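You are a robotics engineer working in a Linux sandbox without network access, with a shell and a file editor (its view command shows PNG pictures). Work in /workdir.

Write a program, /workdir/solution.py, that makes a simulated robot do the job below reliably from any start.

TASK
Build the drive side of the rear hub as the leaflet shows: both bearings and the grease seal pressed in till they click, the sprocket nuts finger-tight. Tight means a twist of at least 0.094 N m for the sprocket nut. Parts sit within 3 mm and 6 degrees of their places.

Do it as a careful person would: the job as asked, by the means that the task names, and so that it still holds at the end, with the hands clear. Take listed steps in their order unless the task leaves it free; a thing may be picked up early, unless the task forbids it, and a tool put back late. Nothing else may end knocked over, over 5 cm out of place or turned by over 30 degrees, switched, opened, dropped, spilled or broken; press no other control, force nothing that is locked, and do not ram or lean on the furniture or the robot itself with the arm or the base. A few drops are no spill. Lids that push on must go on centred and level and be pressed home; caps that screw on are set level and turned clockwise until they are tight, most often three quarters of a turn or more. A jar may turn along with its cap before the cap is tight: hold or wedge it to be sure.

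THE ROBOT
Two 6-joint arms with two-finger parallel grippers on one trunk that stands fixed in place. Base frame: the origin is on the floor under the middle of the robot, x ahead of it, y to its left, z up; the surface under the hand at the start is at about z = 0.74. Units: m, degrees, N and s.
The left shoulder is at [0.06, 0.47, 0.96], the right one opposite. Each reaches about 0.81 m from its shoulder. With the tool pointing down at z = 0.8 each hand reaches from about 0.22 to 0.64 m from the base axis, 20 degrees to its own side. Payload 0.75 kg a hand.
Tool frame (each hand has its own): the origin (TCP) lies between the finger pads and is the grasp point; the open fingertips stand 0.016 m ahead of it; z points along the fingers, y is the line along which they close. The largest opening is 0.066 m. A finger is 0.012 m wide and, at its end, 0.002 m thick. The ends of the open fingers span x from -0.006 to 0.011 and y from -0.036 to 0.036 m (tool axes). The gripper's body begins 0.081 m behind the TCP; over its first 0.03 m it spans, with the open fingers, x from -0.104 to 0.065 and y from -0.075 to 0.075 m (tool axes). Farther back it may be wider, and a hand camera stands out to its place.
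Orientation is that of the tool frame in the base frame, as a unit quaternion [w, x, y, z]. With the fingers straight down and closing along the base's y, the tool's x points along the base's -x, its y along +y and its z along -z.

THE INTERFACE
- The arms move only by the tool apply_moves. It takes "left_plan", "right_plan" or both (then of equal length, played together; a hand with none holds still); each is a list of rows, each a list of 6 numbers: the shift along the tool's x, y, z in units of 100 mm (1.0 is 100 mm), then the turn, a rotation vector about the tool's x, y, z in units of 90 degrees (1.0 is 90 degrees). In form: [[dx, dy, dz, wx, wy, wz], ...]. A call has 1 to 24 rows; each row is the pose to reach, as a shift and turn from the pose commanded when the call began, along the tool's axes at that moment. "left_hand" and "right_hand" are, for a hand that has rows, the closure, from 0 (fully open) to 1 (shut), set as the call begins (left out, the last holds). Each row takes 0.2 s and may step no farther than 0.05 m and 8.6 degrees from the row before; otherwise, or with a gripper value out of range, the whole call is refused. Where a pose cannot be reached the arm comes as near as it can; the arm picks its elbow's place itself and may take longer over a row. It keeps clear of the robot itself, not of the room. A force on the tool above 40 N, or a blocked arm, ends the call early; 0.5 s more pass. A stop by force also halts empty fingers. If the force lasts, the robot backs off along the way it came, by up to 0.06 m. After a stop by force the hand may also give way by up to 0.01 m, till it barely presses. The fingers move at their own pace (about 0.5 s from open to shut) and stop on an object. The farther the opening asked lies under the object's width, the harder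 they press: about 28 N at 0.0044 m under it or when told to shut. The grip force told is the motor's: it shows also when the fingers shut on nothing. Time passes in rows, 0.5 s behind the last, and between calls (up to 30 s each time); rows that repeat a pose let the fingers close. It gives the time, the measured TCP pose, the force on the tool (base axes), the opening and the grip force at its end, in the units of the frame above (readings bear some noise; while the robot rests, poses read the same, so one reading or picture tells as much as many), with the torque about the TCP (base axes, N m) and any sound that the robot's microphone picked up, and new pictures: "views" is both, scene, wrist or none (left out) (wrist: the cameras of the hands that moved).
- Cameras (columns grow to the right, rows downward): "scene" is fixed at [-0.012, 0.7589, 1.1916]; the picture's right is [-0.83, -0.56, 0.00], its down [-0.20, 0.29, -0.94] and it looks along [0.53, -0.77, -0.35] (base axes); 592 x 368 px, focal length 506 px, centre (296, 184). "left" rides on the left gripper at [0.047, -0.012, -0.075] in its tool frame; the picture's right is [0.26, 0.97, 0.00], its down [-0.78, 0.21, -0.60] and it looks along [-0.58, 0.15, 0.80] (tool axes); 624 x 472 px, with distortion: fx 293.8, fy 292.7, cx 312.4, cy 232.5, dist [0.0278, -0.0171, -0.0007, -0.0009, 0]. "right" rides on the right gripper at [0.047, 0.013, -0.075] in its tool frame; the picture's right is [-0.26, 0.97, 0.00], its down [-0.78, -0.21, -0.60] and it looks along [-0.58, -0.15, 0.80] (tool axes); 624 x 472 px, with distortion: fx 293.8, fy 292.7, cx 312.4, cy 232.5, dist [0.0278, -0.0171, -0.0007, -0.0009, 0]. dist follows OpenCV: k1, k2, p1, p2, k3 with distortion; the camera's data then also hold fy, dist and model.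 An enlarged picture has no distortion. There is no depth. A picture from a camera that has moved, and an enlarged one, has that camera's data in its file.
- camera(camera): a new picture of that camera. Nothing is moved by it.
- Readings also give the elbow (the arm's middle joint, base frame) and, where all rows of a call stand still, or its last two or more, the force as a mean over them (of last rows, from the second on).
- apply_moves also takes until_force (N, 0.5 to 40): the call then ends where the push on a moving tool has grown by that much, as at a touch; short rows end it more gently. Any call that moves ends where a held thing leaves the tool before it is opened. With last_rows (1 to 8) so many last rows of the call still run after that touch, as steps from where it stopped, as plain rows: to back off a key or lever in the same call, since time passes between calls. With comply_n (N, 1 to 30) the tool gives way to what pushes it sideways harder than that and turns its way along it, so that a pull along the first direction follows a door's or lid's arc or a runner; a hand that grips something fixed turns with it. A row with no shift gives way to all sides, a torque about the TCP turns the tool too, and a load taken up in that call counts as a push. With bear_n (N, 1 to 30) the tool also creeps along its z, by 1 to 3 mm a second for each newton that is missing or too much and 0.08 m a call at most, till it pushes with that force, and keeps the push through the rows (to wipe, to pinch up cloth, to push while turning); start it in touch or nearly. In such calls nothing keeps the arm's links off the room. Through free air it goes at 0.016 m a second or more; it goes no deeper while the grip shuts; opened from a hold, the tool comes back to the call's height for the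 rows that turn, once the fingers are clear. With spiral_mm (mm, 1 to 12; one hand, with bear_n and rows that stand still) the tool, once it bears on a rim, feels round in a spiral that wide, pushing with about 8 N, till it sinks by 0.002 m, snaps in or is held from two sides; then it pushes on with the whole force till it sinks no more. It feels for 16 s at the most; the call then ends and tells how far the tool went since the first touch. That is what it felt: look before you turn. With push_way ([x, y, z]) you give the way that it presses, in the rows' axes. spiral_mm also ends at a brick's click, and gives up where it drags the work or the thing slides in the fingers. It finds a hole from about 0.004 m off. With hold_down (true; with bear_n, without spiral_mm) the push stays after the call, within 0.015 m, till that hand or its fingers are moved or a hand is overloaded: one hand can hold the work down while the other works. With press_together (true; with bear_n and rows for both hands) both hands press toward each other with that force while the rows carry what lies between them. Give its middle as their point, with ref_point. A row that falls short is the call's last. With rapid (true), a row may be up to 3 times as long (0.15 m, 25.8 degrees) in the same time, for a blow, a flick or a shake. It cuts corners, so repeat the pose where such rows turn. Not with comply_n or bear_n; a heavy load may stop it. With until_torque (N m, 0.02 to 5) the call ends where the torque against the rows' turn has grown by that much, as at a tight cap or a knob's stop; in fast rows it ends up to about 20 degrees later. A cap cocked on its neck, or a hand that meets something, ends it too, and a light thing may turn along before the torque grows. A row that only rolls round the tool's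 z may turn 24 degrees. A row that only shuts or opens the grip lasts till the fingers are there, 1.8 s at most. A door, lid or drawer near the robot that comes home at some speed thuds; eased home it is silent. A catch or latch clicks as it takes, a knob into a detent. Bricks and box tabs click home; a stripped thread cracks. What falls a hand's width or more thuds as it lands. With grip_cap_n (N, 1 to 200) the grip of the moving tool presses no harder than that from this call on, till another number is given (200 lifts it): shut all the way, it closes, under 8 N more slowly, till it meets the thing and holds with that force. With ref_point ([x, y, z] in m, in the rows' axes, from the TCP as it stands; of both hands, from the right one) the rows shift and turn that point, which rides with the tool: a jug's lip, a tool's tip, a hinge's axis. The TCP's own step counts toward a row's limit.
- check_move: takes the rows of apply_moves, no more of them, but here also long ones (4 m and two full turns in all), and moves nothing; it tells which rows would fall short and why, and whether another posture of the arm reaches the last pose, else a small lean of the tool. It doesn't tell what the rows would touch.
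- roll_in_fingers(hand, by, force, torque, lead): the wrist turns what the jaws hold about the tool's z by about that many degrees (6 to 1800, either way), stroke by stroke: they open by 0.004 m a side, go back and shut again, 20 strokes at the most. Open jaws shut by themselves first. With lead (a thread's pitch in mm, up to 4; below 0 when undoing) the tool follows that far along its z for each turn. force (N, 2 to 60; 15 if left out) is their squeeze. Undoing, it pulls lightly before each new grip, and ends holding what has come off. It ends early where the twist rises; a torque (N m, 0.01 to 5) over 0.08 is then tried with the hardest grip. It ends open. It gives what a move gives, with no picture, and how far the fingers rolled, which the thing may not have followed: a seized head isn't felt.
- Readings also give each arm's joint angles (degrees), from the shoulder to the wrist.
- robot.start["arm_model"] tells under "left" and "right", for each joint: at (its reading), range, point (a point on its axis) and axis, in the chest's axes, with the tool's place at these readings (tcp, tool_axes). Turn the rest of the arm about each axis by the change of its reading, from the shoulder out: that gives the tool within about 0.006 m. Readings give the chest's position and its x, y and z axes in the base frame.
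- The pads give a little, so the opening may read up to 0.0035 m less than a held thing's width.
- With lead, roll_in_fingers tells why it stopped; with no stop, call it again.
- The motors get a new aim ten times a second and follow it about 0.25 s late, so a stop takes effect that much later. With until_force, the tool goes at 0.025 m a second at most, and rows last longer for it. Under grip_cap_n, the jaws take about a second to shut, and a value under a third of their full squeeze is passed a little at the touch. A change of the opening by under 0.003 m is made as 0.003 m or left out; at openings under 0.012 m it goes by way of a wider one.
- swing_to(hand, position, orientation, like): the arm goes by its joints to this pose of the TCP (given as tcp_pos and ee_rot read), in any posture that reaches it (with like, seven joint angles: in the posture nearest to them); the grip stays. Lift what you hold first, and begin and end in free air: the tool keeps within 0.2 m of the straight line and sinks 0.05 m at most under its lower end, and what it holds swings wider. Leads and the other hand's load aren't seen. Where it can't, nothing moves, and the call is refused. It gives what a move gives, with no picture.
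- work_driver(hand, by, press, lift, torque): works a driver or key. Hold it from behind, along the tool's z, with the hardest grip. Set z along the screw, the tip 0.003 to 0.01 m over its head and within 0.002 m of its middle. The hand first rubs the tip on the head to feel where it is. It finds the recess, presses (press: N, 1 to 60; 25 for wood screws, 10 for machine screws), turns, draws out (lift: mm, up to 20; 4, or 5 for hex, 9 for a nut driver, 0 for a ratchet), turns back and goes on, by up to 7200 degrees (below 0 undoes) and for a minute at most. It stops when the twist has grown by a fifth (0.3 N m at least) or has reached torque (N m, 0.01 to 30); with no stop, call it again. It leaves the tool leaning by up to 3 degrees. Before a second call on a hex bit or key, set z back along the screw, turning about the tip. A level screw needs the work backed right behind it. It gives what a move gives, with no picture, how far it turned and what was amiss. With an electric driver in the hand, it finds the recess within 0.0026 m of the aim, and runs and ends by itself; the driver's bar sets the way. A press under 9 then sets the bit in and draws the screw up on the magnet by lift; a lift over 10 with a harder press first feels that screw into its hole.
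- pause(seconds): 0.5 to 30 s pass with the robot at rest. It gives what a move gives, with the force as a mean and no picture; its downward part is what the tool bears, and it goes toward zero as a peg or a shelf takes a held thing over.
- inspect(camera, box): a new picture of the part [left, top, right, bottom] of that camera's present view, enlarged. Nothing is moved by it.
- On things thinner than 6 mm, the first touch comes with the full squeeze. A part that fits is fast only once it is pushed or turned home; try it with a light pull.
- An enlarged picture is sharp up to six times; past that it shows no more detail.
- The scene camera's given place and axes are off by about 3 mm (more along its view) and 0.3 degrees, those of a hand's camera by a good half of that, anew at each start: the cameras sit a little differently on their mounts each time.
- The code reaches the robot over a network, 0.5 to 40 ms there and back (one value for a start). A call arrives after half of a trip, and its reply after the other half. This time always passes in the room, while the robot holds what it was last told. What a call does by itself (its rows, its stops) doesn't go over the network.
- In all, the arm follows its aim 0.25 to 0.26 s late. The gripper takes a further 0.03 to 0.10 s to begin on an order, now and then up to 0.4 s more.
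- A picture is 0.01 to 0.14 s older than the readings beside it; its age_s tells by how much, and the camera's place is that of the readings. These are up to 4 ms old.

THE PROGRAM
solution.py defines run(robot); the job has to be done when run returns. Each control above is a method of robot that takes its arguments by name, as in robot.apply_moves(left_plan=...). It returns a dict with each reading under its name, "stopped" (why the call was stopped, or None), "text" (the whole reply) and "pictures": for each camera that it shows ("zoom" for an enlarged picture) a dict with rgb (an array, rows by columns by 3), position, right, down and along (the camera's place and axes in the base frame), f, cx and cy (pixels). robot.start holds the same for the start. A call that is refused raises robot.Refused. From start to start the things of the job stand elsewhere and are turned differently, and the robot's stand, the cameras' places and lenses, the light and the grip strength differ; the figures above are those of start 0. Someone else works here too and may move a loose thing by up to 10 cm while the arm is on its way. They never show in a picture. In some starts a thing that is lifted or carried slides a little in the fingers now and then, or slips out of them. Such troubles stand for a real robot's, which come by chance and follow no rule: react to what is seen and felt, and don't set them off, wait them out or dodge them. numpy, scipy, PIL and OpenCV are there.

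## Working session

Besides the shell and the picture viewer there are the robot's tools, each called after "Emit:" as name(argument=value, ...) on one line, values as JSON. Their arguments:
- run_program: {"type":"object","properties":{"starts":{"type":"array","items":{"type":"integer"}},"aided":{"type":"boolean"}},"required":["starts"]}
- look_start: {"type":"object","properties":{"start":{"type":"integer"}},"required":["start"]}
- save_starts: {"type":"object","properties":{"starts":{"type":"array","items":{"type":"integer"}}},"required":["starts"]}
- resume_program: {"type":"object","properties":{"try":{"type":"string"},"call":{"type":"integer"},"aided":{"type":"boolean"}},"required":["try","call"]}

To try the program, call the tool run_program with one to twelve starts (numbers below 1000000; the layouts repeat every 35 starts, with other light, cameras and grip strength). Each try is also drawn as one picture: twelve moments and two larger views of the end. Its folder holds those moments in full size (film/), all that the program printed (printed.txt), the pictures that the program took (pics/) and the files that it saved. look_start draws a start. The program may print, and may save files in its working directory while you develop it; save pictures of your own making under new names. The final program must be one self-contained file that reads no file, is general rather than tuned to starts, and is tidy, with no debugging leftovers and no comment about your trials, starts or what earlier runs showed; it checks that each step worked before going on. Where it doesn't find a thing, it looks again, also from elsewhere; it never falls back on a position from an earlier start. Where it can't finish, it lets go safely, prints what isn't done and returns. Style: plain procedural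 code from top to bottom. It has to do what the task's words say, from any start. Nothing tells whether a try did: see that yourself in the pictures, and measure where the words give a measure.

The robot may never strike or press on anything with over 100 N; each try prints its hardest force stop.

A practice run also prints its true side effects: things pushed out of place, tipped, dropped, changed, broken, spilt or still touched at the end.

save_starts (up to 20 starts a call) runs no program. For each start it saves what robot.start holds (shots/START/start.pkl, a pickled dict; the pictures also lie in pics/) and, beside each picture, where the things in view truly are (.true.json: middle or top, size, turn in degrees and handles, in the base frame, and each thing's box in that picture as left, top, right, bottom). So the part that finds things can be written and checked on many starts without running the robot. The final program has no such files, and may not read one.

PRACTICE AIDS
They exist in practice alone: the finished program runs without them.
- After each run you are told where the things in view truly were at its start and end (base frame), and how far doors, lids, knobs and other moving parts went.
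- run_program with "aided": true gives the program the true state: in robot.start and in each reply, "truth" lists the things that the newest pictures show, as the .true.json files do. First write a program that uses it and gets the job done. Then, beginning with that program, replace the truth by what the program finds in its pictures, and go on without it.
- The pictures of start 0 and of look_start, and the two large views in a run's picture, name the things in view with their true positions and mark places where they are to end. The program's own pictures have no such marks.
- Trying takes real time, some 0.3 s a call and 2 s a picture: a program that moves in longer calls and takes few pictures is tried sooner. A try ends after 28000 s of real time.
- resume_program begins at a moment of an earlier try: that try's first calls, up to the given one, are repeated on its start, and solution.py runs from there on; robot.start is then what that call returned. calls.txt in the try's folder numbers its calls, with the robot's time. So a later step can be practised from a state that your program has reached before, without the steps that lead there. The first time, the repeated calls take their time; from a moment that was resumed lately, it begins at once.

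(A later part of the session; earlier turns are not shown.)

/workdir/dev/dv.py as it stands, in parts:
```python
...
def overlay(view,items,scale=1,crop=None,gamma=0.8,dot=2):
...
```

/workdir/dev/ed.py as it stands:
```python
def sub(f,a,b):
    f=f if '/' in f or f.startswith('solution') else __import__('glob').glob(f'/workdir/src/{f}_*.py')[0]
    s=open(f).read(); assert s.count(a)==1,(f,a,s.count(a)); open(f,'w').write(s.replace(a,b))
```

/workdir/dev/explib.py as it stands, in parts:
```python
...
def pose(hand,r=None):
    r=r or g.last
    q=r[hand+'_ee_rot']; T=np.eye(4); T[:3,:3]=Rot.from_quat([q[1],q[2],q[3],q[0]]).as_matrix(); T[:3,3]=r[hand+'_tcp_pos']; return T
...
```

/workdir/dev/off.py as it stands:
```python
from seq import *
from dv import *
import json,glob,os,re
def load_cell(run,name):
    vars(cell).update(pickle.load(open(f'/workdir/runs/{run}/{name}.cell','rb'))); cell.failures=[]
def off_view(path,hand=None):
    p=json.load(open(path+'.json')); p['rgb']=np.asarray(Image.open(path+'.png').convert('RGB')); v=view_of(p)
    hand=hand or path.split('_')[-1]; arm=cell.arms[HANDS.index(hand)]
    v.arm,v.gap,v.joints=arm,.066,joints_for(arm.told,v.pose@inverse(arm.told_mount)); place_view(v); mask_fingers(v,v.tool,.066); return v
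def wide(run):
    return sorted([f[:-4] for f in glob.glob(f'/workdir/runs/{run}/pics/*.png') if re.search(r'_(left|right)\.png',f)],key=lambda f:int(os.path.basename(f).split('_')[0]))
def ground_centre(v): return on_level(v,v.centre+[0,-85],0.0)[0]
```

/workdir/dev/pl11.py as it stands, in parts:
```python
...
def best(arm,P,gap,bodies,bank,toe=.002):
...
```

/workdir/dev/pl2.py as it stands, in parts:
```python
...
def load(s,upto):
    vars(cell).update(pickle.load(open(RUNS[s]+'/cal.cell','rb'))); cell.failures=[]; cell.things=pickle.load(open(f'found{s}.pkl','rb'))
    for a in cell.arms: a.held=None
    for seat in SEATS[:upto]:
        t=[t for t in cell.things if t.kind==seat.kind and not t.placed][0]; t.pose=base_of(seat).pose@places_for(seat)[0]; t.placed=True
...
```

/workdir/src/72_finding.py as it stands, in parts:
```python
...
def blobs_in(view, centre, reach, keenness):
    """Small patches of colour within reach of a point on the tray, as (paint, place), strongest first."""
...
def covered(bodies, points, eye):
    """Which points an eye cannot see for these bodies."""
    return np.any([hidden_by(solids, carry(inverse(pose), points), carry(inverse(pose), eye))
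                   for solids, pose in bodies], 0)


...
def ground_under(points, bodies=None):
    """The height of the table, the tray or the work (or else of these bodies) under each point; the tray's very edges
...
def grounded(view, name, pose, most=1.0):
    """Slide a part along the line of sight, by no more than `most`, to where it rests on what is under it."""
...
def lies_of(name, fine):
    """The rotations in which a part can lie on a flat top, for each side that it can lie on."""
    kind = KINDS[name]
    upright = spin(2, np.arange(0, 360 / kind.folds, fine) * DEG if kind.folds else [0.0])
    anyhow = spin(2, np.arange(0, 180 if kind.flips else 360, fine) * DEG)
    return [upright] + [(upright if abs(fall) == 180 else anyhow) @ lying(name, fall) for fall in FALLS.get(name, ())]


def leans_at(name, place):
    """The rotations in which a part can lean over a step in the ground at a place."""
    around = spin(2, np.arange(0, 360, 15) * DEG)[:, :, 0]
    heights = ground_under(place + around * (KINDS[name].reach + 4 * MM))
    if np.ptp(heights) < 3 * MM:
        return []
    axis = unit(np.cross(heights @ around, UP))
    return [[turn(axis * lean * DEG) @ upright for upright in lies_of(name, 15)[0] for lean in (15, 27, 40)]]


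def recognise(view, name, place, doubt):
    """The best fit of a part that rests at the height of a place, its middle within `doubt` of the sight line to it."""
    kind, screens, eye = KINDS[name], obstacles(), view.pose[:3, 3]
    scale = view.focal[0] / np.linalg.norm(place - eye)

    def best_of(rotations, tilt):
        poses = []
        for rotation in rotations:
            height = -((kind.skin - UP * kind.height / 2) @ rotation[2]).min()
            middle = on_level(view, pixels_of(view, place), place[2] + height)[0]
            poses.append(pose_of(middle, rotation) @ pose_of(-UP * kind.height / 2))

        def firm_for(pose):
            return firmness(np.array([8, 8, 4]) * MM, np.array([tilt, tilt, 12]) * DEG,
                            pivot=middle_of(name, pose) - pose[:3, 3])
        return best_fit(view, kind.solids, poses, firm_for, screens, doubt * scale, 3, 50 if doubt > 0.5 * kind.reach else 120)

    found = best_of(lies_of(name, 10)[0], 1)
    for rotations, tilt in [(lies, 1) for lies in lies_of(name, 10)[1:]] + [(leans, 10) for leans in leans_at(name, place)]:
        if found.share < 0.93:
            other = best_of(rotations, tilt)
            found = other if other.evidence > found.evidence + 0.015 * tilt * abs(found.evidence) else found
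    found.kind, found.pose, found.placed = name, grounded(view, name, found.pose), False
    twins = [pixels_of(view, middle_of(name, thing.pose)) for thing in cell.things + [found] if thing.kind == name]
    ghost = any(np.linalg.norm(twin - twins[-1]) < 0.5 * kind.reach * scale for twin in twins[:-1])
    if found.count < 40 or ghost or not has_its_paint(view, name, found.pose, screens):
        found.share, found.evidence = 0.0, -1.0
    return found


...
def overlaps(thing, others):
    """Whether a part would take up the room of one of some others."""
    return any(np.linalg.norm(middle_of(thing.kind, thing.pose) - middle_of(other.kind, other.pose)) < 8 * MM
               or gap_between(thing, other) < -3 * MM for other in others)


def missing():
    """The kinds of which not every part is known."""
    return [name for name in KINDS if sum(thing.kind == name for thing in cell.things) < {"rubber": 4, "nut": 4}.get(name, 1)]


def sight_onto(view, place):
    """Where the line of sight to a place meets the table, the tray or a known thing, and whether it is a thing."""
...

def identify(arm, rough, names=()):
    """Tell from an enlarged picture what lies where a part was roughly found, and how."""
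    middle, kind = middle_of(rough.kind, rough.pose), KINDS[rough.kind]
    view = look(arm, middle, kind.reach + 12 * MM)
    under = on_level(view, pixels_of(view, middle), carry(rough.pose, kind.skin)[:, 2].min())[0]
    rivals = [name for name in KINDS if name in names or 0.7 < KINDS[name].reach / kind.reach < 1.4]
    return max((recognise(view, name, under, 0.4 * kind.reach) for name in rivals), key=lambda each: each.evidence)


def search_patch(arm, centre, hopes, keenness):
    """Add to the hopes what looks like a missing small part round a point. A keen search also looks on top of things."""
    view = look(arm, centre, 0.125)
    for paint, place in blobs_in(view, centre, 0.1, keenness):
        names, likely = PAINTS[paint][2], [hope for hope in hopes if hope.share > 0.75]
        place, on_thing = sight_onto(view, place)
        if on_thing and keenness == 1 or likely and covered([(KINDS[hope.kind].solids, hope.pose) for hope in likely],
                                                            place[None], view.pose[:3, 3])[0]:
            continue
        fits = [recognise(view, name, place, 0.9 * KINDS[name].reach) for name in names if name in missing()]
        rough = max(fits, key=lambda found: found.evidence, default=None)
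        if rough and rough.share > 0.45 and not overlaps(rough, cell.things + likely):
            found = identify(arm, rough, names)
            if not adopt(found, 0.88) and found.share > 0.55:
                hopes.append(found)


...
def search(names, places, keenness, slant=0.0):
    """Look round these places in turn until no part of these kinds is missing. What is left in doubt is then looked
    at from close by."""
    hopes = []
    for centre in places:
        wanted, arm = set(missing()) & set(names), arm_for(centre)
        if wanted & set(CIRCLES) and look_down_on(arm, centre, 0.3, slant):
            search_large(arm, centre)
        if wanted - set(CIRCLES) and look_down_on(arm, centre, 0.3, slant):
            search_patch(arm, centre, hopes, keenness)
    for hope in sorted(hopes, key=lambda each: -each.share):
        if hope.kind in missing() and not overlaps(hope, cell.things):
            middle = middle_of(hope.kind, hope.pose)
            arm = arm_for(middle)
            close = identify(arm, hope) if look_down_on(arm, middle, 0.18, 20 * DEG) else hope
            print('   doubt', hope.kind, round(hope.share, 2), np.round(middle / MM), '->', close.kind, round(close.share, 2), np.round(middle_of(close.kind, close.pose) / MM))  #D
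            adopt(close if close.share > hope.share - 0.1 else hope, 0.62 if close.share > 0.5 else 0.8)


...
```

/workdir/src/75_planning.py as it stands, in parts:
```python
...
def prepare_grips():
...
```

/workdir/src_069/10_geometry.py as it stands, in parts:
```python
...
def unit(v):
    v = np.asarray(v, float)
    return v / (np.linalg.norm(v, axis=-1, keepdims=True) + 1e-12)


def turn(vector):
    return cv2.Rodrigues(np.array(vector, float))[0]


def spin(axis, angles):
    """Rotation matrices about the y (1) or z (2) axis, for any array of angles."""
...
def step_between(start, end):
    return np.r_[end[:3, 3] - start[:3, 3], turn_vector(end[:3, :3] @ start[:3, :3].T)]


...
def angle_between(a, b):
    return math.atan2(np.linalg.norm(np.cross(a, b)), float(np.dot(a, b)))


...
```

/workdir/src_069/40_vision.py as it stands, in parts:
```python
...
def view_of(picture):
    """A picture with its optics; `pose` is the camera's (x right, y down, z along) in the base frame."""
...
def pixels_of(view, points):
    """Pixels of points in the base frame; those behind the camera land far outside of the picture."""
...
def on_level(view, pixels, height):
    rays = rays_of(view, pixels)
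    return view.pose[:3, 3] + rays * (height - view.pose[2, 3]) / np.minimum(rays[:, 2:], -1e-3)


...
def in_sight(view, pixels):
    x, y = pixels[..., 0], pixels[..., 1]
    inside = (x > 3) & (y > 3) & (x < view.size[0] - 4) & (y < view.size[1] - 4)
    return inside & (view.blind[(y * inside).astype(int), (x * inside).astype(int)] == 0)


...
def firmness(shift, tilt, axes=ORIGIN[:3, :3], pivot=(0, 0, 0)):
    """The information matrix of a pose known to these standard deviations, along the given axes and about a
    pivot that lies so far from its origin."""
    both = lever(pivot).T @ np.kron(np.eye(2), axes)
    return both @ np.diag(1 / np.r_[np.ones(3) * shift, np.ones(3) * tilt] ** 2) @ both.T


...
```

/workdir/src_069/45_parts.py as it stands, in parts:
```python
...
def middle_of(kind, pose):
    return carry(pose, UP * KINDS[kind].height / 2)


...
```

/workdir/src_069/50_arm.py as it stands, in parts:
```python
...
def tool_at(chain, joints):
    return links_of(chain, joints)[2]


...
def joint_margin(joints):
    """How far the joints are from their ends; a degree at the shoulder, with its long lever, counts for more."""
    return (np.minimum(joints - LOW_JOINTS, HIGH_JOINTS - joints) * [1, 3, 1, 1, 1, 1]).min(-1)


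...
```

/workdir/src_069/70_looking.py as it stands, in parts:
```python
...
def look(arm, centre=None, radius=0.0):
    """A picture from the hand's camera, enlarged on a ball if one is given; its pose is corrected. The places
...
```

```bash
cd /workdir/dev; export OMP_NUM_THREADS=1; cat > t_lean.py <<'E'
from off import *
import sys
prepare_grips()
CASES=[(38,'s1','carrier bearing',(80,-95,12),298,405),(46,'s2','seal',(-29,-300,13),492,601),(45,'s2','O-ring',(70,91,9),530,639),(45,'s3','sleeve',(2,41,67),730,829),
(48,'s0','hub bearing',(78,146,15),290,379),(48,'s2','rubber',(-44,137,16),512,620),(48,'s2','O-ring',(26,115,12),760,865),(54,'s2','O-ring',(72,290,14),780,950)]
def any_view(path):
    p=json.load(open(path+'.json')); best=None
    for hand in HANDS:
        v=off_view(path,hand); ok=joint_margin(v.joints[None])[0]>-3*DEG and np.abs(step_between(tool_at(v.arm.told,v.joints)@v.arm.told_mount,view_of(dict(p,rgb=v.rgb)).pose)).max()<2e-3
        d=np.linalg.norm(v.arm.true.shoulder-ground_centre(v))+(0 if ok else 9)
        if best is None or d<best[0]: best=(d,v)
    return best[1]
def views_of(case):
    s,c,kind,pos,a,b=case; load_cell(f'069_start{s}',c); pos=np.array(pos)*MM
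    L=[t for t in cell.things if t.kind==kind and not t.placed]
    if L:
        t=min(L,key=lambda t:np.linalg.norm(t.pose[:3,3]-np.array([.072,.199,0]))) if kind=='rubber' else L[0]
        cell.things=[x for x in cell.things if x is not t]
    for f in sorted(glob.glob(f'/workdir/runs/069_start{s}/pics/*.json'),key=lambda f:int(os.path.basename(f).split('_')[0])):
        n=int(os.path.basename(f).split('_')[0])
        if a<=n<=b and 'scene' not in f:
            v=any_view(f[:-5]); u=pixels_of(v,pos)
            if in_sight(v,u[None])[0] and np.all(u>30) and np.all(u<v.size-30): yield n,v,pos
if __name__=='__main__':
  ims=[]
  for i in map(int,sys.argv[1:]):
    case=CASES[i]; kind=case[2]; print('--',case); shown=0
    for n,v,pos in views_of(case):
        sc=v.focal[0]/np.linalg.norm(pos-v.pose[:3,3])*MM
        if sc>3.5: continue
        g=on_level(v,pixels_of(v,pos),0.)[0]; B=[(p,pl) for p,pl in blobs_in(v,g,.05,1.2) if kind in PAINTS[p][2] and np.linalg.norm(pl-g)<.035]
        out=''
        for p,pl in B[:2]:
            place,on=sight_onto(v,pl); f=recognise(v,kind,place,.9*KINDS[kind].reach); out+=f' | {p} {r1(place)} {on} -> {f.share:.2f} {r1(middle_of(kind,f.pose))} t{angle_between(f.pose[:3,2],UP)/DEG:.0f} ov {overlaps(f,cell.things)}'
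        print(n,v.arm.hand,f'{sc:.1f}px/mm',out,flush=True)
        if shown<1:
            u=pixels_of(v,pos); w=60*sc; ims.append(cv2.resize(cv2.getRectSubPix(v.rgb,(int(2*w),int(2*w)),tuple(map(float,u))),(280,280),interpolation=cv2.INTER_CUBIC)); shown+=1
  while len(ims)%4: ims.append(ims[0]*0)
  Image.fromarray(np.vstack([np.hstack(ims[k:k+4]) for k in range(0,len(ims),4)])).save('/workdir/pics/m.png')
E
python3 t_lean.py 0 1 2 3 4 5 6 7
```

```text
-- (38, 's1', 'carrier bearing', (80, -95, 12), 298, 405)
303 left 1.9px/mm 
304 left 1.3px/mm 
308 left 1.7px/mm  | blue [89.3, -78.9, 9.7] True -> 0.17 [84.9, -58.7, 20.0] t90 ov True
320 left 1.9px/mm  | blue [82.5, -79.6, 9.7] True -> 0.18 [70.4, -81.5, 20.0] t90 ov True
321 left 1.8px/mm  | blue [81.5, -76.8, 9.7] True -> 0.21 [68.1, -83.9, 20.0] t90 ov True
358 left 1.8px/mm  | blue [72.5, -106.0, 0.0] False -> 0.67 [83.4, -99.6, 6.3] t1 ov False | blue [100.5, -96.0, 0.0] False -> 0.96 [81.3, -96.9, 12.4] t21 ov False
367 left 1.8px/mm  | blue [96.2, -104.0, 0.0] False -> 0.94 [81.1, -97.1, 12.4] t21 ov False | blue [67.2, -108.0, 0.0] False -> 0.67 [81.1, -100.1, 6.3] t1 ov False
378 right 1.8px/mm  | blue [78.8, -106.4, 0.0] False -> 0.68 [81.3, -95.5, 6.6] t2 ov False | blue [79.0, -79.6, 9.7] True -> 0.75 [81.3, -95.4, 6.7] t2 ov False
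-- (46, 's2', 'seal', (-29, -300, 13), 492, 601)
563 right 1.9px/mm  | red [-41.3, -290.9, 0.0] False -> 0.96 [-30.1, -300.4, 13.0] t30 ov False | red [-26.3, -315.9, 0.0] False -> 0.75 [-30.4, -300.8, 4.0] t0 ov False
599 right 1.9px/mm  | red [-16.1, -298.2, 0.0] False -> 0.72 [-30.7, -297.7, 4.4] t2 ov False
-- (45, 's2', 'O-ring', (70, 91, 9), 530, 639)
544 left 1.4px/mm  | green [88.9, 74.4, 9.7] True -> 0.85 [77.3, 89.1, 1.5] t0 ov True | green [63.8, 114.3, 0.0] False -> 0.85 [77.8, 90.5, 1.8] t1 ov True
554 left 1.4px/mm  | green [87.0, 72.4, 9.7] True -> 0.85 [77.2, 89.1, 1.6] t0 ov True | green [61.7, 113.1, 0.0] False -> 0.86 [77.5, 90.2, 1.6] t0 ov True
558 left 1.4px/mm  | green [91.6, 77.3, 9.7] True -> 0.88 [76.7, 89.3, 1.8] t1 ov True | green [68.3, 115.8, 0.0] False -> 0.85 [73.1, 91.0, 2.0] t1 ov True
570 left 1.4px/mm  | green [90.7, 76.4, 9.7] True -> 0.86 [76.9, 89.2, 1.7] t0 ov True | green [98.3, 104.7, 0.0] False -> 0.86 [77.2, 90.0, 2.0] t1 ov True
575 left 1.5px/mm  | green [83.2, 70.5, 9.7] True -> 0.83 [77.4, 89.4, 1.6] t0 ov True | green [56.2, 109.0, -0.0] False -> 0.79 [75.4, 89.1, 1.7] t0 ov True
590 left 1.5px/mm  | green [82.3, 70.5, 9.7] True -> 0.83 [77.2, 89.6, 1.6] t0 ov True | green [54.1, 105.8, 0.0] False -> 0.89 [73.4, 89.8, 1.9] t1 ov True
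606 left 1.7px/mm  | green [51.4, 82.1, 9.7] True -> 0.00 [21.4, 65.4, 79.0] t26 ov True | green [54.3, 104.8, 0.0] False -> 0.00 [48.9, 104.9, 1.5] t0 ov True
609 left 1.8px/mm  | green [54.8, 105.3, 0.0] False -> 0.00 [48.7, 130.0, 1.5] t0 ov False
612 left 1.7px/mm  | green [54.3, 80.1, 9.7] True -> 0.00 [23.7, 42.6, 85.5] t0 ov False
617 left 1.7px/mm  | green [87.5, 72.4, 9.7] True -> 0.00 [73.1, 89.3, 1.7] t0 ov True | green [71.3, 115.8, 0.0] False -> 0.61 [73.5, 90.8, 1.7] t0 ov True
623 left 1.7px/mm 
627 left 1.8px/mm  | green [87.6, 68.0, 9.7] True -> 0.97 [72.7, 88.3, 2.7] t3 ov True | green [47.2, 91.3, 0.0] False -> 0.96 [73.2, 89.2, 2.0] t1 ov True
-- (45, 's3', 'sleeve', (2, 41, 67), 730, 829)
733 left 2.2px/mm 
786 left 2.6px/mm  | yellow [-4.1, 41.2, 61.0] True -> 0.97 [5.7, 40.9, 68.3] t180 ov False
791 left 2.7px/mm  | yellow [-2.6, 45.7, 61.0] True -> 0.98 [5.9, 41.1, 68.3] t180 ov False
795 left 2.7px/mm  | yellow [6.8, 50.8, 61.0] True -> 0.94 [5.8, 41.1, 68.3] t180 ov False
799 left 2.3px/mm  | yellow [7.6, 50.8, 61.0] True -> 0.94 [5.9, 41.2, 68.3] t180 ov False
803 left 2.3px/mm  | yellow [-2.2, 38.5, 61.0] True -> 0.00 [6.2, 41.1, 68.3] t0 ov False
805 left 2.3px/mm  | yellow [7.6, 50.8, 61.0] True -> 0.95 [5.9, 40.9, 68.3] t180 ov False
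808 left 2.3px/mm  | yellow [10.6, 50.0, 61.0] True -> 0.94 [5.8, 41.2, 68.3] t180 ov False
-- (48, 's0', 'hub bearing', (78, 146, 15), 290, 379)
335 left 1.9px/mm  | red [89.5, 152.4, 0.0] False -> 0.77 [78.4, 145.1, 6.2] t1 ov False | red [66.5, 142.4, 0.0] False -> 0.76 [78.4, 145.1, 6.2] t1 ov False
347 left 1.8px/mm  | red [95.5, 149.3, 0.0] False -> 0.94 [77.5, 146.5, 14.6] t33 ov False | red [75.5, 134.3, 0.0] False -> 0.47 [80.7, 142.4, 18.3] t88 ov False
351 left 1.9px/mm  | red [86.5, 145.3, 0.0] False -> 0.69 [76.4, 141.2, 6.2] t1 ov False | red [61.5, 139.3, 0.0] False -> 0.69 [76.4, 141.3, 6.2] t1 ov False
-- (48, 's2', 'rubber', (-44, 137, 16), 512, 620)
535 left 1.8px/mm  | dark [-59.1, 163.9, 5.7] True -> 0.00 [-44.0, 145.9, 13.7] t90 ov False
541 left 1.8px/mm  | dark [-60.6, 161.5, 0.0] False -> 0.00 [-44.8, 153.0, 13.6] t90 ov False
579 left 1.9px/mm  | dark [-51.5, 141.9, 0.0] False -> 0.64 [-38.9, 138.4, 10.1] t1 ov False | dark [-56.5, 117.9, 0.0] False -> 0.64 [-38.9, 138.4, 10.1] t1 ov False
588 left 1.7px/mm  | dark [-41.9, 151.8, 0.0] False -> 0.74 [-38.7, 140.3, 10.4] t179 ov False
592 left 1.9px/mm  | dark [-49.0, 133.8, 0.0] False -> 0.60 [-38.2, 136.6, 10.0] t0 ov False
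-- (48, 's2', 'O-ring', (26, 115, 12), 760, 865)
762 left 1.7px/mm  | green [44.1, 137.2, 14.5] True -> 0.00 [29.7, 119.5, 2.4] t2 ov True | green [4.5, 120.0, 0.0] False -> 0.00 [29.3, 118.1, 2.2] t2 ov False
766 left 1.8px/mm  | green [45.3, 136.9, 13.3] True -> 0.00 [73.7, 155.2, 1.6] t0 ov True | green [57.5, 117.3, 0.0] False -> 0.00 [36.7, 120.3, 2.3] t2 ov False
777 left 1.8px/mm  | green [57.4, 117.1, 0.0] False -> 0.00 [36.5, 119.6, 2.5] t2 ov False | green [47.3, 136.4, 11.1] True -> 0.00 [33.0, 124.3, 1.9] t1 ov False
781 left 1.4px/mm  | green [31.8, 140.2, 18.8] True -> 0.84 [29.5, 127.3, 1.7] t1 ov False | green [53.0, 119.6, 0.0] False -> 0.87 [29.6, 127.7, 1.8] t1 ov False
793 left 1.4px/mm  | green [31.9, 140.2, 18.0] True -> 0.88 [29.7, 125.9, 1.9] t1 ov False | green [53.1, 116.3, 0.0] False -> 0.86 [29.8, 126.4, 1.9] t1 ov False
794 left 2.8px/mm  | green [52.1, 136.6, 4.8] True -> 0.84 [29.4, 124.6, 1.8] t1 ov False | green [55.0, 125.3, 0.0] False -> 0.87 [29.4, 124.5, 2.0] t1 ov False
796 left 1.4px/mm  | green [36.7, 139.1, 18.1] True -> 0.00 [73.8, 154.7, 1.9] t1 ov True | green [8.4, 137.5, 0.0] False -> 0.00 [18.7, 138.1, 1.5] t0 ov False
809 left 1.4px/mm  | green [42.6, 137.6, 16.8] True -> 0.86 [31.0, 125.1, 2.2] t2 ov False | green [10.3, 141.1, 0.0] False -> 0.85 [31.7, 126.5, 1.7] t1 ov False
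810 left 2.8px/mm  | green [56.3, 122.1, 0.0] False -> 0.84 [31.6, 126.2, 1.7] t0 ov False | green [15.3, 146.1, 0.0] False -> 0.92 [30.8, 124.7, 2.3] t2 ov True
812 left 1.4px/mm  | green [36.5, 139.1, 17.4] True -> 0.00 [31.3, 124.3, 2.0] t1 ov False | green [56.3, 117.7, 0.0] False -> 0.77 [32.4, 126.5, 1.6] t0 ov False
824 left 1.4px/mm  | green [42.6, 137.6, 15.9] True -> 0.00 [31.1, 124.0, 2.0] t1 ov False | green [30.3, 140.6, 16.8] True -> 0.00 [31.1, 124.0, 2.1] t1 ov False
859 left 1.8px/mm  | green [25.6, 141.8, 16.0] True -> 0.00 [27.4, 122.5, 1.7] t0 ov False | green [29.1, 94.8, -0.0] False -> 0.92 [26.4, 119.1, 1.9] t1 ov False
863 left 1.9px/mm  | green [28.4, 140.8, 4.6] True -> 0.61 [24.2, 116.5, 1.7] t0 ov False | green [40.1, 96.4, 0.0] False -> 0.79 [26.6, 116.7, 13.5] t29 ov False
-- (54, 's2', 'O-ring', (72, 290, 14), 780, 950)
819 left 1.9px/mm  | green [100.4, 292.4, 0.0] False -> 0.00 [76.2, 302.3, 18.9] t23 ov False | green [52.1, 301.6, 16.0] False -> 0.00 [73.5, 303.8, 27.0] t23 ov False
842 left 1.7px/mm  | green [53.8, 284.2, 14.2] False -> 0.90 [73.7, 296.7, 18.0] t17 ov False | green [96.8, 285.6, 0.0] False -> 0.98 [73.9, 292.6, 25.3] t26 ov False
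848 left 1.8px/mm  | green [53.1, 285.5, 16.0] False -> 0.99 [74.8, 295.9, 17.5] t1 ov False | green [51.2, 303.5, 16.0] False -> 0.99 [74.8, 295.9, 17.5] t1 ov False
857 left 1.8px/mm  | green [52.4, 299.9, 16.0] False -> 0.00 [73.2, 304.4, 17.5] t1 ov False | green [104.7, 304.0, 0.0] False -> 0.00 [74.3, 307.6, 21.0] t17 ov False
863 left 1.8px/mm  | green [98.4, 297.0, 0.0] False -> 0.00 [76.0, 305.8, 17.3] t18 ov False | green [51.5, 301.8, 16.0] False -> 0.00 [74.8, 304.6, 22.6] t12 ov False
891 left 2.1px/mm  | green [52.7, 286.1, 16.0] False -> 0.87 [68.3, 299.2, 27.5] t29 ov False | green [95.8, 282.8, 0.0] False -> 0.00 [75.3, 300.1, 17.7] t1 ov False
901 left 1.5px/mm  | green [53.9, 298.9, 16.0] False -> 0.00 [73.1, 306.4, 17.3] t1 ov False | green [79.3, 312.1, 16.0] False -> 0.00 [73.1, 306.1, 16.6] t4 ov False
930 left 1.7px/mm  | green [53.8, 284.2, 14.2] False -> 0.00 [65.4, 289.0, 33.1] t50 ov False
937 left 1.8px/mm  | green [53.1, 285.5, 16.0] False -> 0.99 [75.0, 295.8, 17.4] t1 ov False | green [53.1, 308.3, 16.0] False -> 0.99 [75.0, 295.7, 17.5] t1 ov False
947 left 1.8px/mm  | green [52.4, 300.8, 16.0] False -> 0.00 [66.4, 307.2, 29.9] t35 ov False | green [104.6, 304.0, 0.0] False -> 0.00 [74.5, 307.7, 19.8] t15 ov False
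```

View /workdir/pics/m.png

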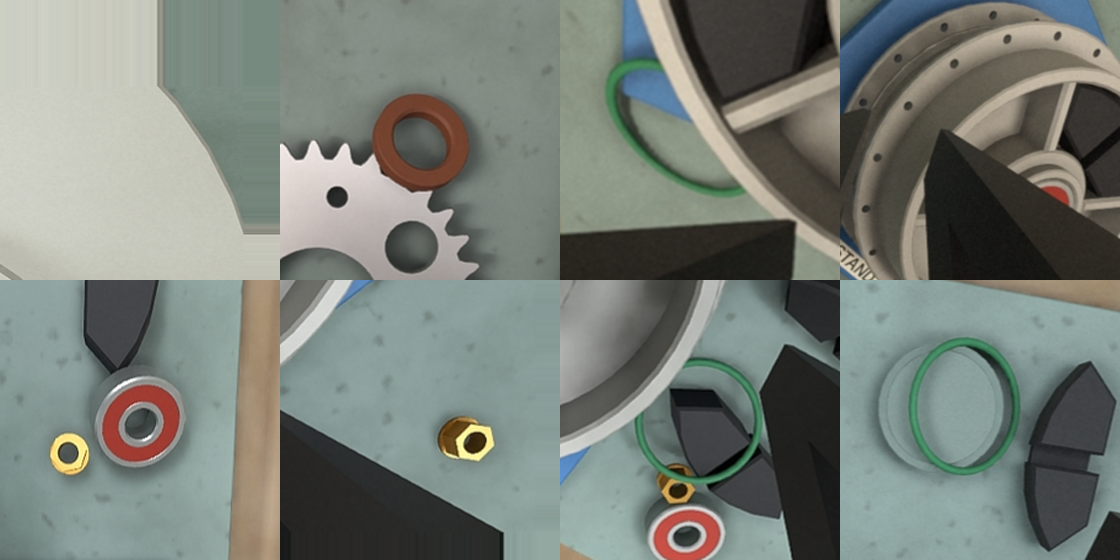

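```bash
cd /workdir/dev; export OMP_NUM_THREADS=1; cat > t_lean2.py <<'E'
from t_lean import *
ims=[]
for i in map(int,sys.argv[1:]):
    case=CASES[i]; kind=case[2]; print('--',case); k=0
    for n,v,pos in views_of(case):
        sc=v.focal[0]/np.linalg.norm(pos-v.pose[:3,3])*MM
        if sc<=3.5 or np.linalg.norm(pixels_of(v,pos)-v.size/2)>130: continue
        under=on_level(v,pixels_of(v,pos),.061 if kind=='sleeve' else 0.)[0]
        f=recognise(v,kind,under,.4*KINDS[kind].reach)
        print(n,v.arm.hand,f'{sc:.1f}px/mm {f.share:.2f} {r1(middle_of(kind,f.pose))} t{angle_between(f.pose[:3,2],UP)/DEG:.0f} ov {overlaps(f,cell.things)}',flush=True)
        k+=1
        if k<3: ims.append(cv2.resize(overlay(v,[(KINDS[kind].solids,f.pose)]),(312,236),interpolation=cv2.INTER_AREA))
while len(ims)%4: ims.append(ims[0]*0)
Image.fromarray(np.vstack([np.hstack(ims[k:k+4]) for k in range(0,len(ims),4)])).save('/workdir/pics/m.png')
E
python3 t_lean2.py 0 1 2 3 4 5 6 7; grep -h doubt ../runs/069_start{38,46,45,48,54}/log.txt | head -30 | cut -c1-110
```

```text
-- (38, 's1', 'carrier bearing', (80, -95, 12), 298, 405)
359 left 5.9px/mm 0.35 [83.0, -98.8, 6.2] t1 ov False
360 left 5.9px/mm 0.36 [83.0, -98.7, 6.3] t1 ov False
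379 right 5.7px/mm 0.53 [81.3, -96.2, 6.5] t2 ov False
-- (46, 's2', 'seal', (-29, -300, 13), 492, 601)
564 right 6.1px/mm 0.50 [-30.3, -300.8, 3.9] t0 ov False
565 right 6.1px/mm 0.53 [-30.3, -300.7, 4.0] t0 ov False
566 right 6.1px/mm 0.49 [-30.3, -300.8, 3.9] t0 ov False
600 right 6.0px/mm 0.38 [-30.8, -297.5, 4.0] t0 ov False
-- (45, 's2', 'O-ring', (70, 91, 9), 530, 639)
607 left 5.6px/mm 0.00 [73.8, 89.6, 1.7] t0 ov True
618 left 5.7px/mm 0.00 [73.7, 90.8, 2.0] t1 ov True
-- (45, 's3', 'sleeve', (2, 41, 67), 730, 829)
801 left 7.4px/mm 0.74 [5.6, 40.9, 68.3] t180 ov False
806 left 7.5px/mm 0.74 [5.7, 40.9, 68.3] t180 ov False
809 left 7.4px/mm 0.74 [5.8, 41.0, 68.3] t180 ov False
-- (48, 's0', 'hub bearing', (78, 146, 15), 290, 379)
336 left 6.2px/mm 0.25 [84.9, 139.6, 18.5] t90 ov False
337 left 6.2px/mm 0.11 [84.9, 141.5, 18.5] t90 ov False
352 left 6.0px/mm 0.14 [80.7, 138.6, 18.4] t89 ov False
353 left 6.0px/mm 0.24 [76.5, 151.7, 18.6] t91 ov False
-- (48, 's2', 'rubber', (-44, 137, 16), 512, 620)
580 left 4.6px/mm 0.35 [-39.2, 138.5, 10.0] t0 ov False
581 left 4.6px/mm 0.36 [-39.2, 138.4, 10.1] t0 ov False
593 left 4.6px/mm 0.34 [-38.2, 143.8, 10.6] t179 ov False
-- (48, 's2', 'O-ring', (26, 115, 12), 760, 865)
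860 left 5.1px/mm 0.78 [26.2, 118.9, 2.6] t3 ov True
-- (54, 's2', 'O-ring', (72, 290, 14), 780, 950)
864 left 5.8px/mm 1.00 [77.3, 298.1, 25.1] t28 ov False
892 left 5.5px/mm 0.83 [71.1, 295.6, 26.4] t31 ov False
893 left 5.8px/mm 0.88 [71.0, 295.4, 26.0] t31 ov False
   doubt nut 0.84 [-188.  -77.    5.] -> nut 0.91 [-188.  -77.    5.]
   doubt nut 0.78 [ -21. -221.    5.] -> nut 0.88 [ -21. -220.    5.]
   doubt seal 0.83 [ -17. -117.    4.] -> seal 0.82 [ -16. -115.    4.]
   doubt seal 0.74 [-156.  -98.    4.] -> seal 0.83 [-156.  -97.    4.]
   doubt seal 0.8 [-161. -102.    4.] -> seal 0.79 [-161. -102.    4.]
   doubt rubber 0.87 [-35. 212.  10.] -> rubber 0.96 [-35. 212.  10.]
   doubt nut 0.86 [-171.   98.    5.] -> nut 0.89 [-171.   97.    5.]
   doubt tube 0.81 [-219.   17.    1.] -> tube 0.79 [-219.   17.    1.]
   doubt collar 0.57 [  0.   0. 111.] -> hub bearing 0.0 [ 10.   9. 135.]
   doubt collar 0.64 [ 83. -12.  65.] -> collar 0.36 [ 84. -24.  12.]
   doubt collar 0.69 [-38. 186.  12.] -> collar 0.78 [-36. 187.  12.]
   doubt collar 0.72 [-166.  -24.   12.] -> collar 0.79 [-166.  -24.   12.]
   doubt nut 0.79 [-140.  -71.    5.] -> nut 0.85 [-140.  -70.    5.]
   doubt rubber 0.87 [132.  65.   5.] -> rubber 0.92 [133.  64.   5.]
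   doubt rubber 0.86 [-153.  168.   10.] -> rubber 0.91 [-153.  168.   10.]
   doubt collar 0.83 [-184.  234.   10.] -> collar 0.92 [-183.  234.   10.]
   doubt tube 0.86 [-153.    6.   10.] -> tube 0.92 [-151.    6.   10.]
   doubt rubber 0.58 [  82. -155.   10.] -> rubber 0.0 [  91. -177.   10.]
   doubt rubber 0.57 [  82. -215.   10.] -> rubber 0.49 [  69. -227.   10.]
   doubt rubber 0.56 [  19. -223.   11.] -> rubber 0.0 [  13. -220.   10.]
   doubt rubber 0.61 [-45. 139.  11.] -> rubber 0.35 [-40. 137.  11.]
   doubt rubber 0.57 [-45. 139.  11.] -> rubber 0.34 [-40. 137.  10.]
   doubt O-ring 0.73 [ 31. 111.   2.] -> O-ring 0.58 [ 32. 113.   2.]
   doubt collar 0.75 [-212.   31.    3.] -> collar 0.85 [-212.   32.    3.]
   doubt rubber 0.69 [-23. 129.  14.] -> rubber 0.59 [-22. 129.  14.]
   doubt rubber 0.68 [-55. -26.  94.] -> rubber 0.65 [-59. -40.  94.]
   doubt O-ring 0.85 [ 72. 300.  19.] -> tube 0.0 [ 70. 305.  26.]
   doubt rubber 0.66 [-57. -36.  94.] -> rubber 0.55 [-59. -29.  94.]
   doubt rubber 0.83 [-240.  369.    5.] -> rubber 0.0 [-243.  354.    1.]
   doubt rubber 0.86 [-56. -37.  94.] -> rubber 0.58 [-51. -40.  94.]
```

View /workdir/pics/m.png

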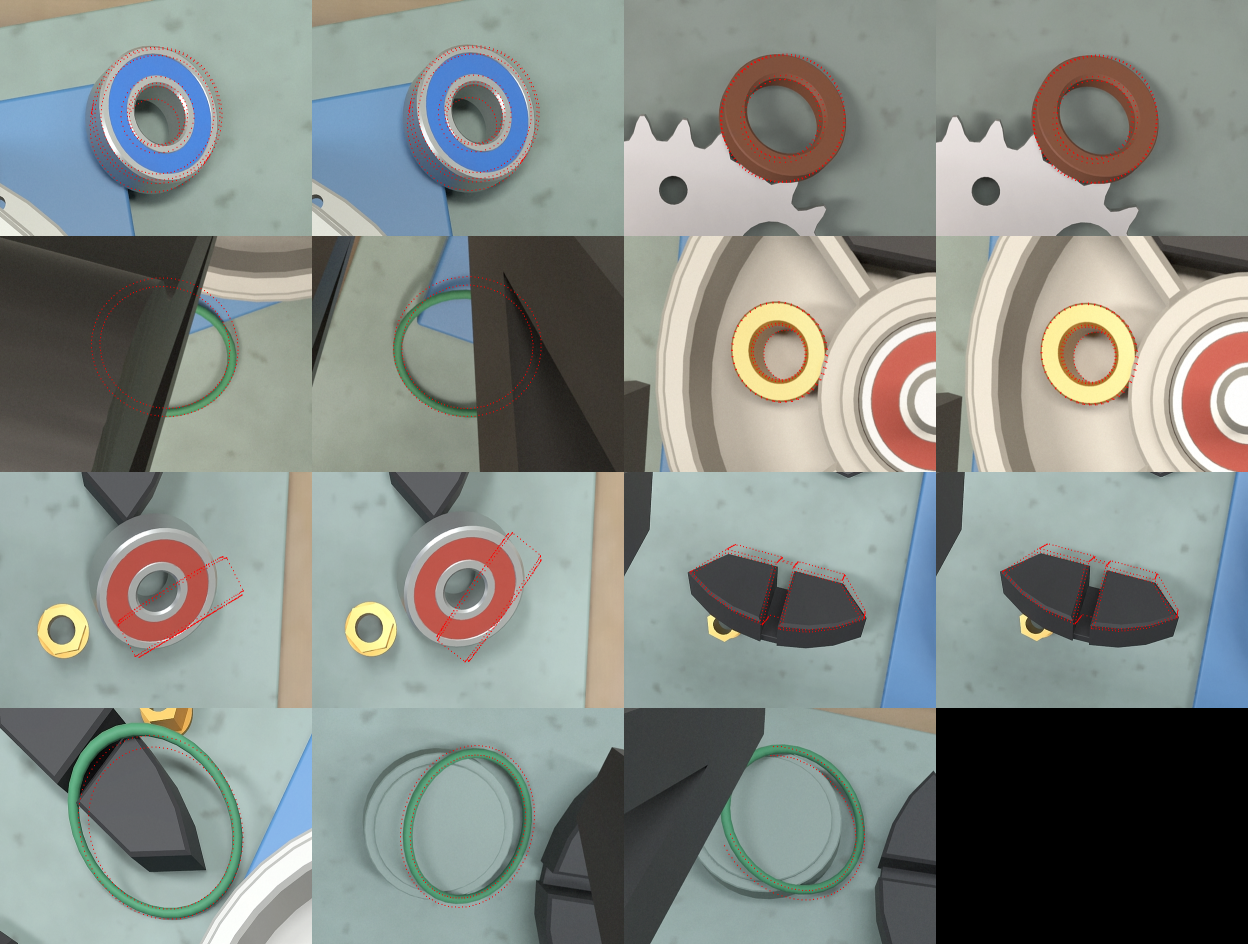

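```bash
cd /workdir/dev; export OMP_NUM_THREADS=1; cat > e2.py <<'E'
from ed import sub
sub('72','''def leans_at(name, place):
    """The rotations in which a part can lean over a step in the ground at a place."""
    around = spin(2, np.arange(0, 360, 15) * DEG)[:, :, 0]
    heights = ground_under(place + around * (KINDS[name].reach + 4 * MM))
    if np.ptp(heights) < 3 * MM:
        return []
    axis = unit(np.cross(heights @ around, UP))
    return [[turn(axis * lean * DEG) @ upright for upright in lies_of(name, 15)[0] for lean in (15, 27, 40)]]


def recognise(view, name, place, doubt):
''','''def leans_at(name, place, keen):
    """The rotations in which a part can lean over a step in the ground at a place; in a keen search, on anything."""
    around, step = spin(2, np.arange(0, 360, 15) * DEG)[:, :, 0], 3 if KINDS[name].folds else 2
    heights = ground_under(place + around * (KINDS[name].reach + 4 * MM))
    leans = [axis * lean for axis in around[::step] for lean in range(15, 80, 7 * step)] if keen else []
    if np.ptp(heights) > 3 * MM:
        leans += [unit(np.cross(heights @ around, UP)) * lean for lean in (15, 27, 40)]
    return [[turn(lean * DEG) @ upright for upright in lies_of(name, 15)[0] for lean in leans]] if leans else []


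def recognise(view, name, place, doubt, keen):
''')
sub('72','''            return firmness(np.array([8, 8, 4]) * MM, np.array([tilt, tilt, 12]) * DEG,
''','''            return firmness(np.array([8, 8, 4 + keen * tilt]) * MM, np.array([tilt, tilt, 12]) * DEG,
''')
sub('72','''    for rotations, tilt in [(lies, 1) for lies in lies_of(name, 10)[1:]] + [(leans, 10) for leans in leans_at(name, place)]:
        if found.share < 0.93:
            other = best_of(rotations, tilt)
            found = other if other.evidence > found.evidence + 0.015 * tilt * abs(found.evidence) else found
    found.kind, found.pose, found.placed = name, grounded(view, name, found.pose), False
''','''    others = [(lies, 1) for lies in lies_of(name, 10)[1:]] + [(leans, 10) for leans in leans_at(name, place, keen)]
    for rotations, tilt in others:
        if found.share < 0.93:
            other = best_of(rotations, tilt)
            found = other if other.evidence > found.evidence + 0.015 * tilt * abs(found.evidence) else found
    leaning = keen and 0.1 < abs(found.pose[2, 2]) < 0.99
    found.kind, found.pose, found.placed = name, grounded(view, name, found.pose, 4 * MM if leaning else 1.0), False
''')
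sub('72','def identify(arm, rough, names=()):','def identify(arm, rough, keen, names=()):')
sub('72','''    return max((recognise(view, name, under, 0.4 * kind.reach) for name in rivals), key=lambda each: each.evidence)''','''    fits = [recognise(view, name, under, 0.4 * kind.reach, keen and name in missing()) for name in rivals]
    return max(fits, key=lambda found: found.evidence)''')
sub('72','''    view = look(arm, centre, 0.125)
''','''    view, keen = look(arm, centre, 0.125), keenness > 1
''')
sub('72','''        if on_thing and keenness == 1 or likely and covered([(KINDS[hope.kind].solids, hope.pose) for hope in likely],
                                                            place[None], view.pose[:3, 3])[0]:''','''        if on_thing and not keen or likely and covered([(KINDS[hope.kind].solids, hope.pose) for hope in likely],
                                                       place[None], view.pose[:3, 3])[0]:''')
sub('72','''0.9 * KINDS[name].reach) for name in names if name in missing()]''','''0.9 * KINDS[name].reach, keen) for name in names if name in missing()]''')
sub('72','''        if rough and rough.share > 0.45 and not overlaps(rough, cell.things + likely):
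            found = identify(arm, rough, names)
''','''        telling = keen and paint not in ("dark", "bright")
        if rough and rough.share > 0.45 and not overlaps(rough, likely + ([] if telling else cell.things)):
            found = identify(arm, rough, keen, names)
''')
sub('72','close = identify(arm, hope) if','close = identify(arm, hope, keenness > 1) if')
E
python3 e2.py; sed -i 's/.4\*KINDS\[kind\].reach)/.4*KINDS[kind].reach,True)/' t_lean2.py; sed -i 's/.9\*KINDS\[kind\].reach)/.9*KINDS[kind].reach,True)/' t_lean.py; time python3 t_lean2.py 0 1 2 3 4 5 6 7
```

```text
-- (38, 's1', 'carrier bearing', (80, -95, 12), 298, 405)
359 left 5.9px/mm 0.95 [81.1, -97.0, 12.5] t21 ov False
360 left 5.9px/mm 0.95 [81.1, -96.9, 12.5] t21 ov False
379 right 5.7px/mm 0.97 [81.4, -95.7, 12.3] t20 ov False
-- (46, 's2', 'seal', (-29, -300, 13), 492, 601)
564 right 6.1px/mm 0.90 [-30.0, -300.4, 13.2] t30 ov False
565 right 6.1px/mm 0.89 [-30.0, -300.4, 13.2] t30 ov False
566 right 6.1px/mm 0.92 [-30.0, -300.4, 13.2] t30 ov False
600 right 6.0px/mm 0.91 [-30.2, -299.6, 13.2] t30 ov False
-- (45, 's2', 'O-ring', (70, 91, 9), 530, 639)
607 left 5.6px/mm 0.00 [73.7, 89.6, 1.7] t0 ov True
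618 left 5.7px/mm 0.57 [73.5, 91.6, 8.7] t17 ov False
-- (45, 's3', 'sleeve', (2, 41, 67), 730, 829)
801 left 7.4px/mm 0.74 [5.6, 40.9, 68.3] t180 ov False
806 left 7.5px/mm 0.74 [5.7, 40.9, 68.3] t180 ov False
809 left 7.4px/mm 0.74 [5.8, 41.0, 68.3] t180 ov False
-- (48, 's0', 'hub bearing', (78, 146, 15), 290, 379)
336 left 6.2px/mm 0.89 [76.9, 146.7, 14.7] t33 ov False
337 left 6.2px/mm 0.88 [76.8, 146.5, 14.7] t33 ov False
352 left 6.0px/mm 0.93 [76.7, 146.4, 14.7] t33 ov False
353 left 6.0px/mm 0.94 [76.8, 146.5, 14.7] t33 ov False
-- (48, 's2', 'rubber', (-44, 137, 16), 512, 620)
580 left 4.6px/mm 0.98 [-44.2, 138.3, 15.7] t42 ov False
581 left 4.6px/mm 0.97 [-44.3, 138.4, 15.7] t42 ov False
593 left 4.6px/mm 0.36 [-38.2, 143.8, 10.6] t179 ov False
-- (48, 's2', 'O-ring', (26, 115, 12), 760, 865)
860 left 5.1px/mm 0.98 [25.5, 117.1, 11.4] t24 ov False
-- (54, 's2', 'O-ring', (72, 290, 14), 780, 950)
864 left 5.8px/mm 1.00 [76.0, 296.7, 17.7] t28 ov False
892 left 5.5px/mm 1.00 [74.7, 295.6, 17.8] t28 ov False
893 left 5.8px/mm 1.00 [74.6, 295.5, 17.8] t28 ov False
real	0m48.451s
user	0m51.501s
sys	0m1.235s
```

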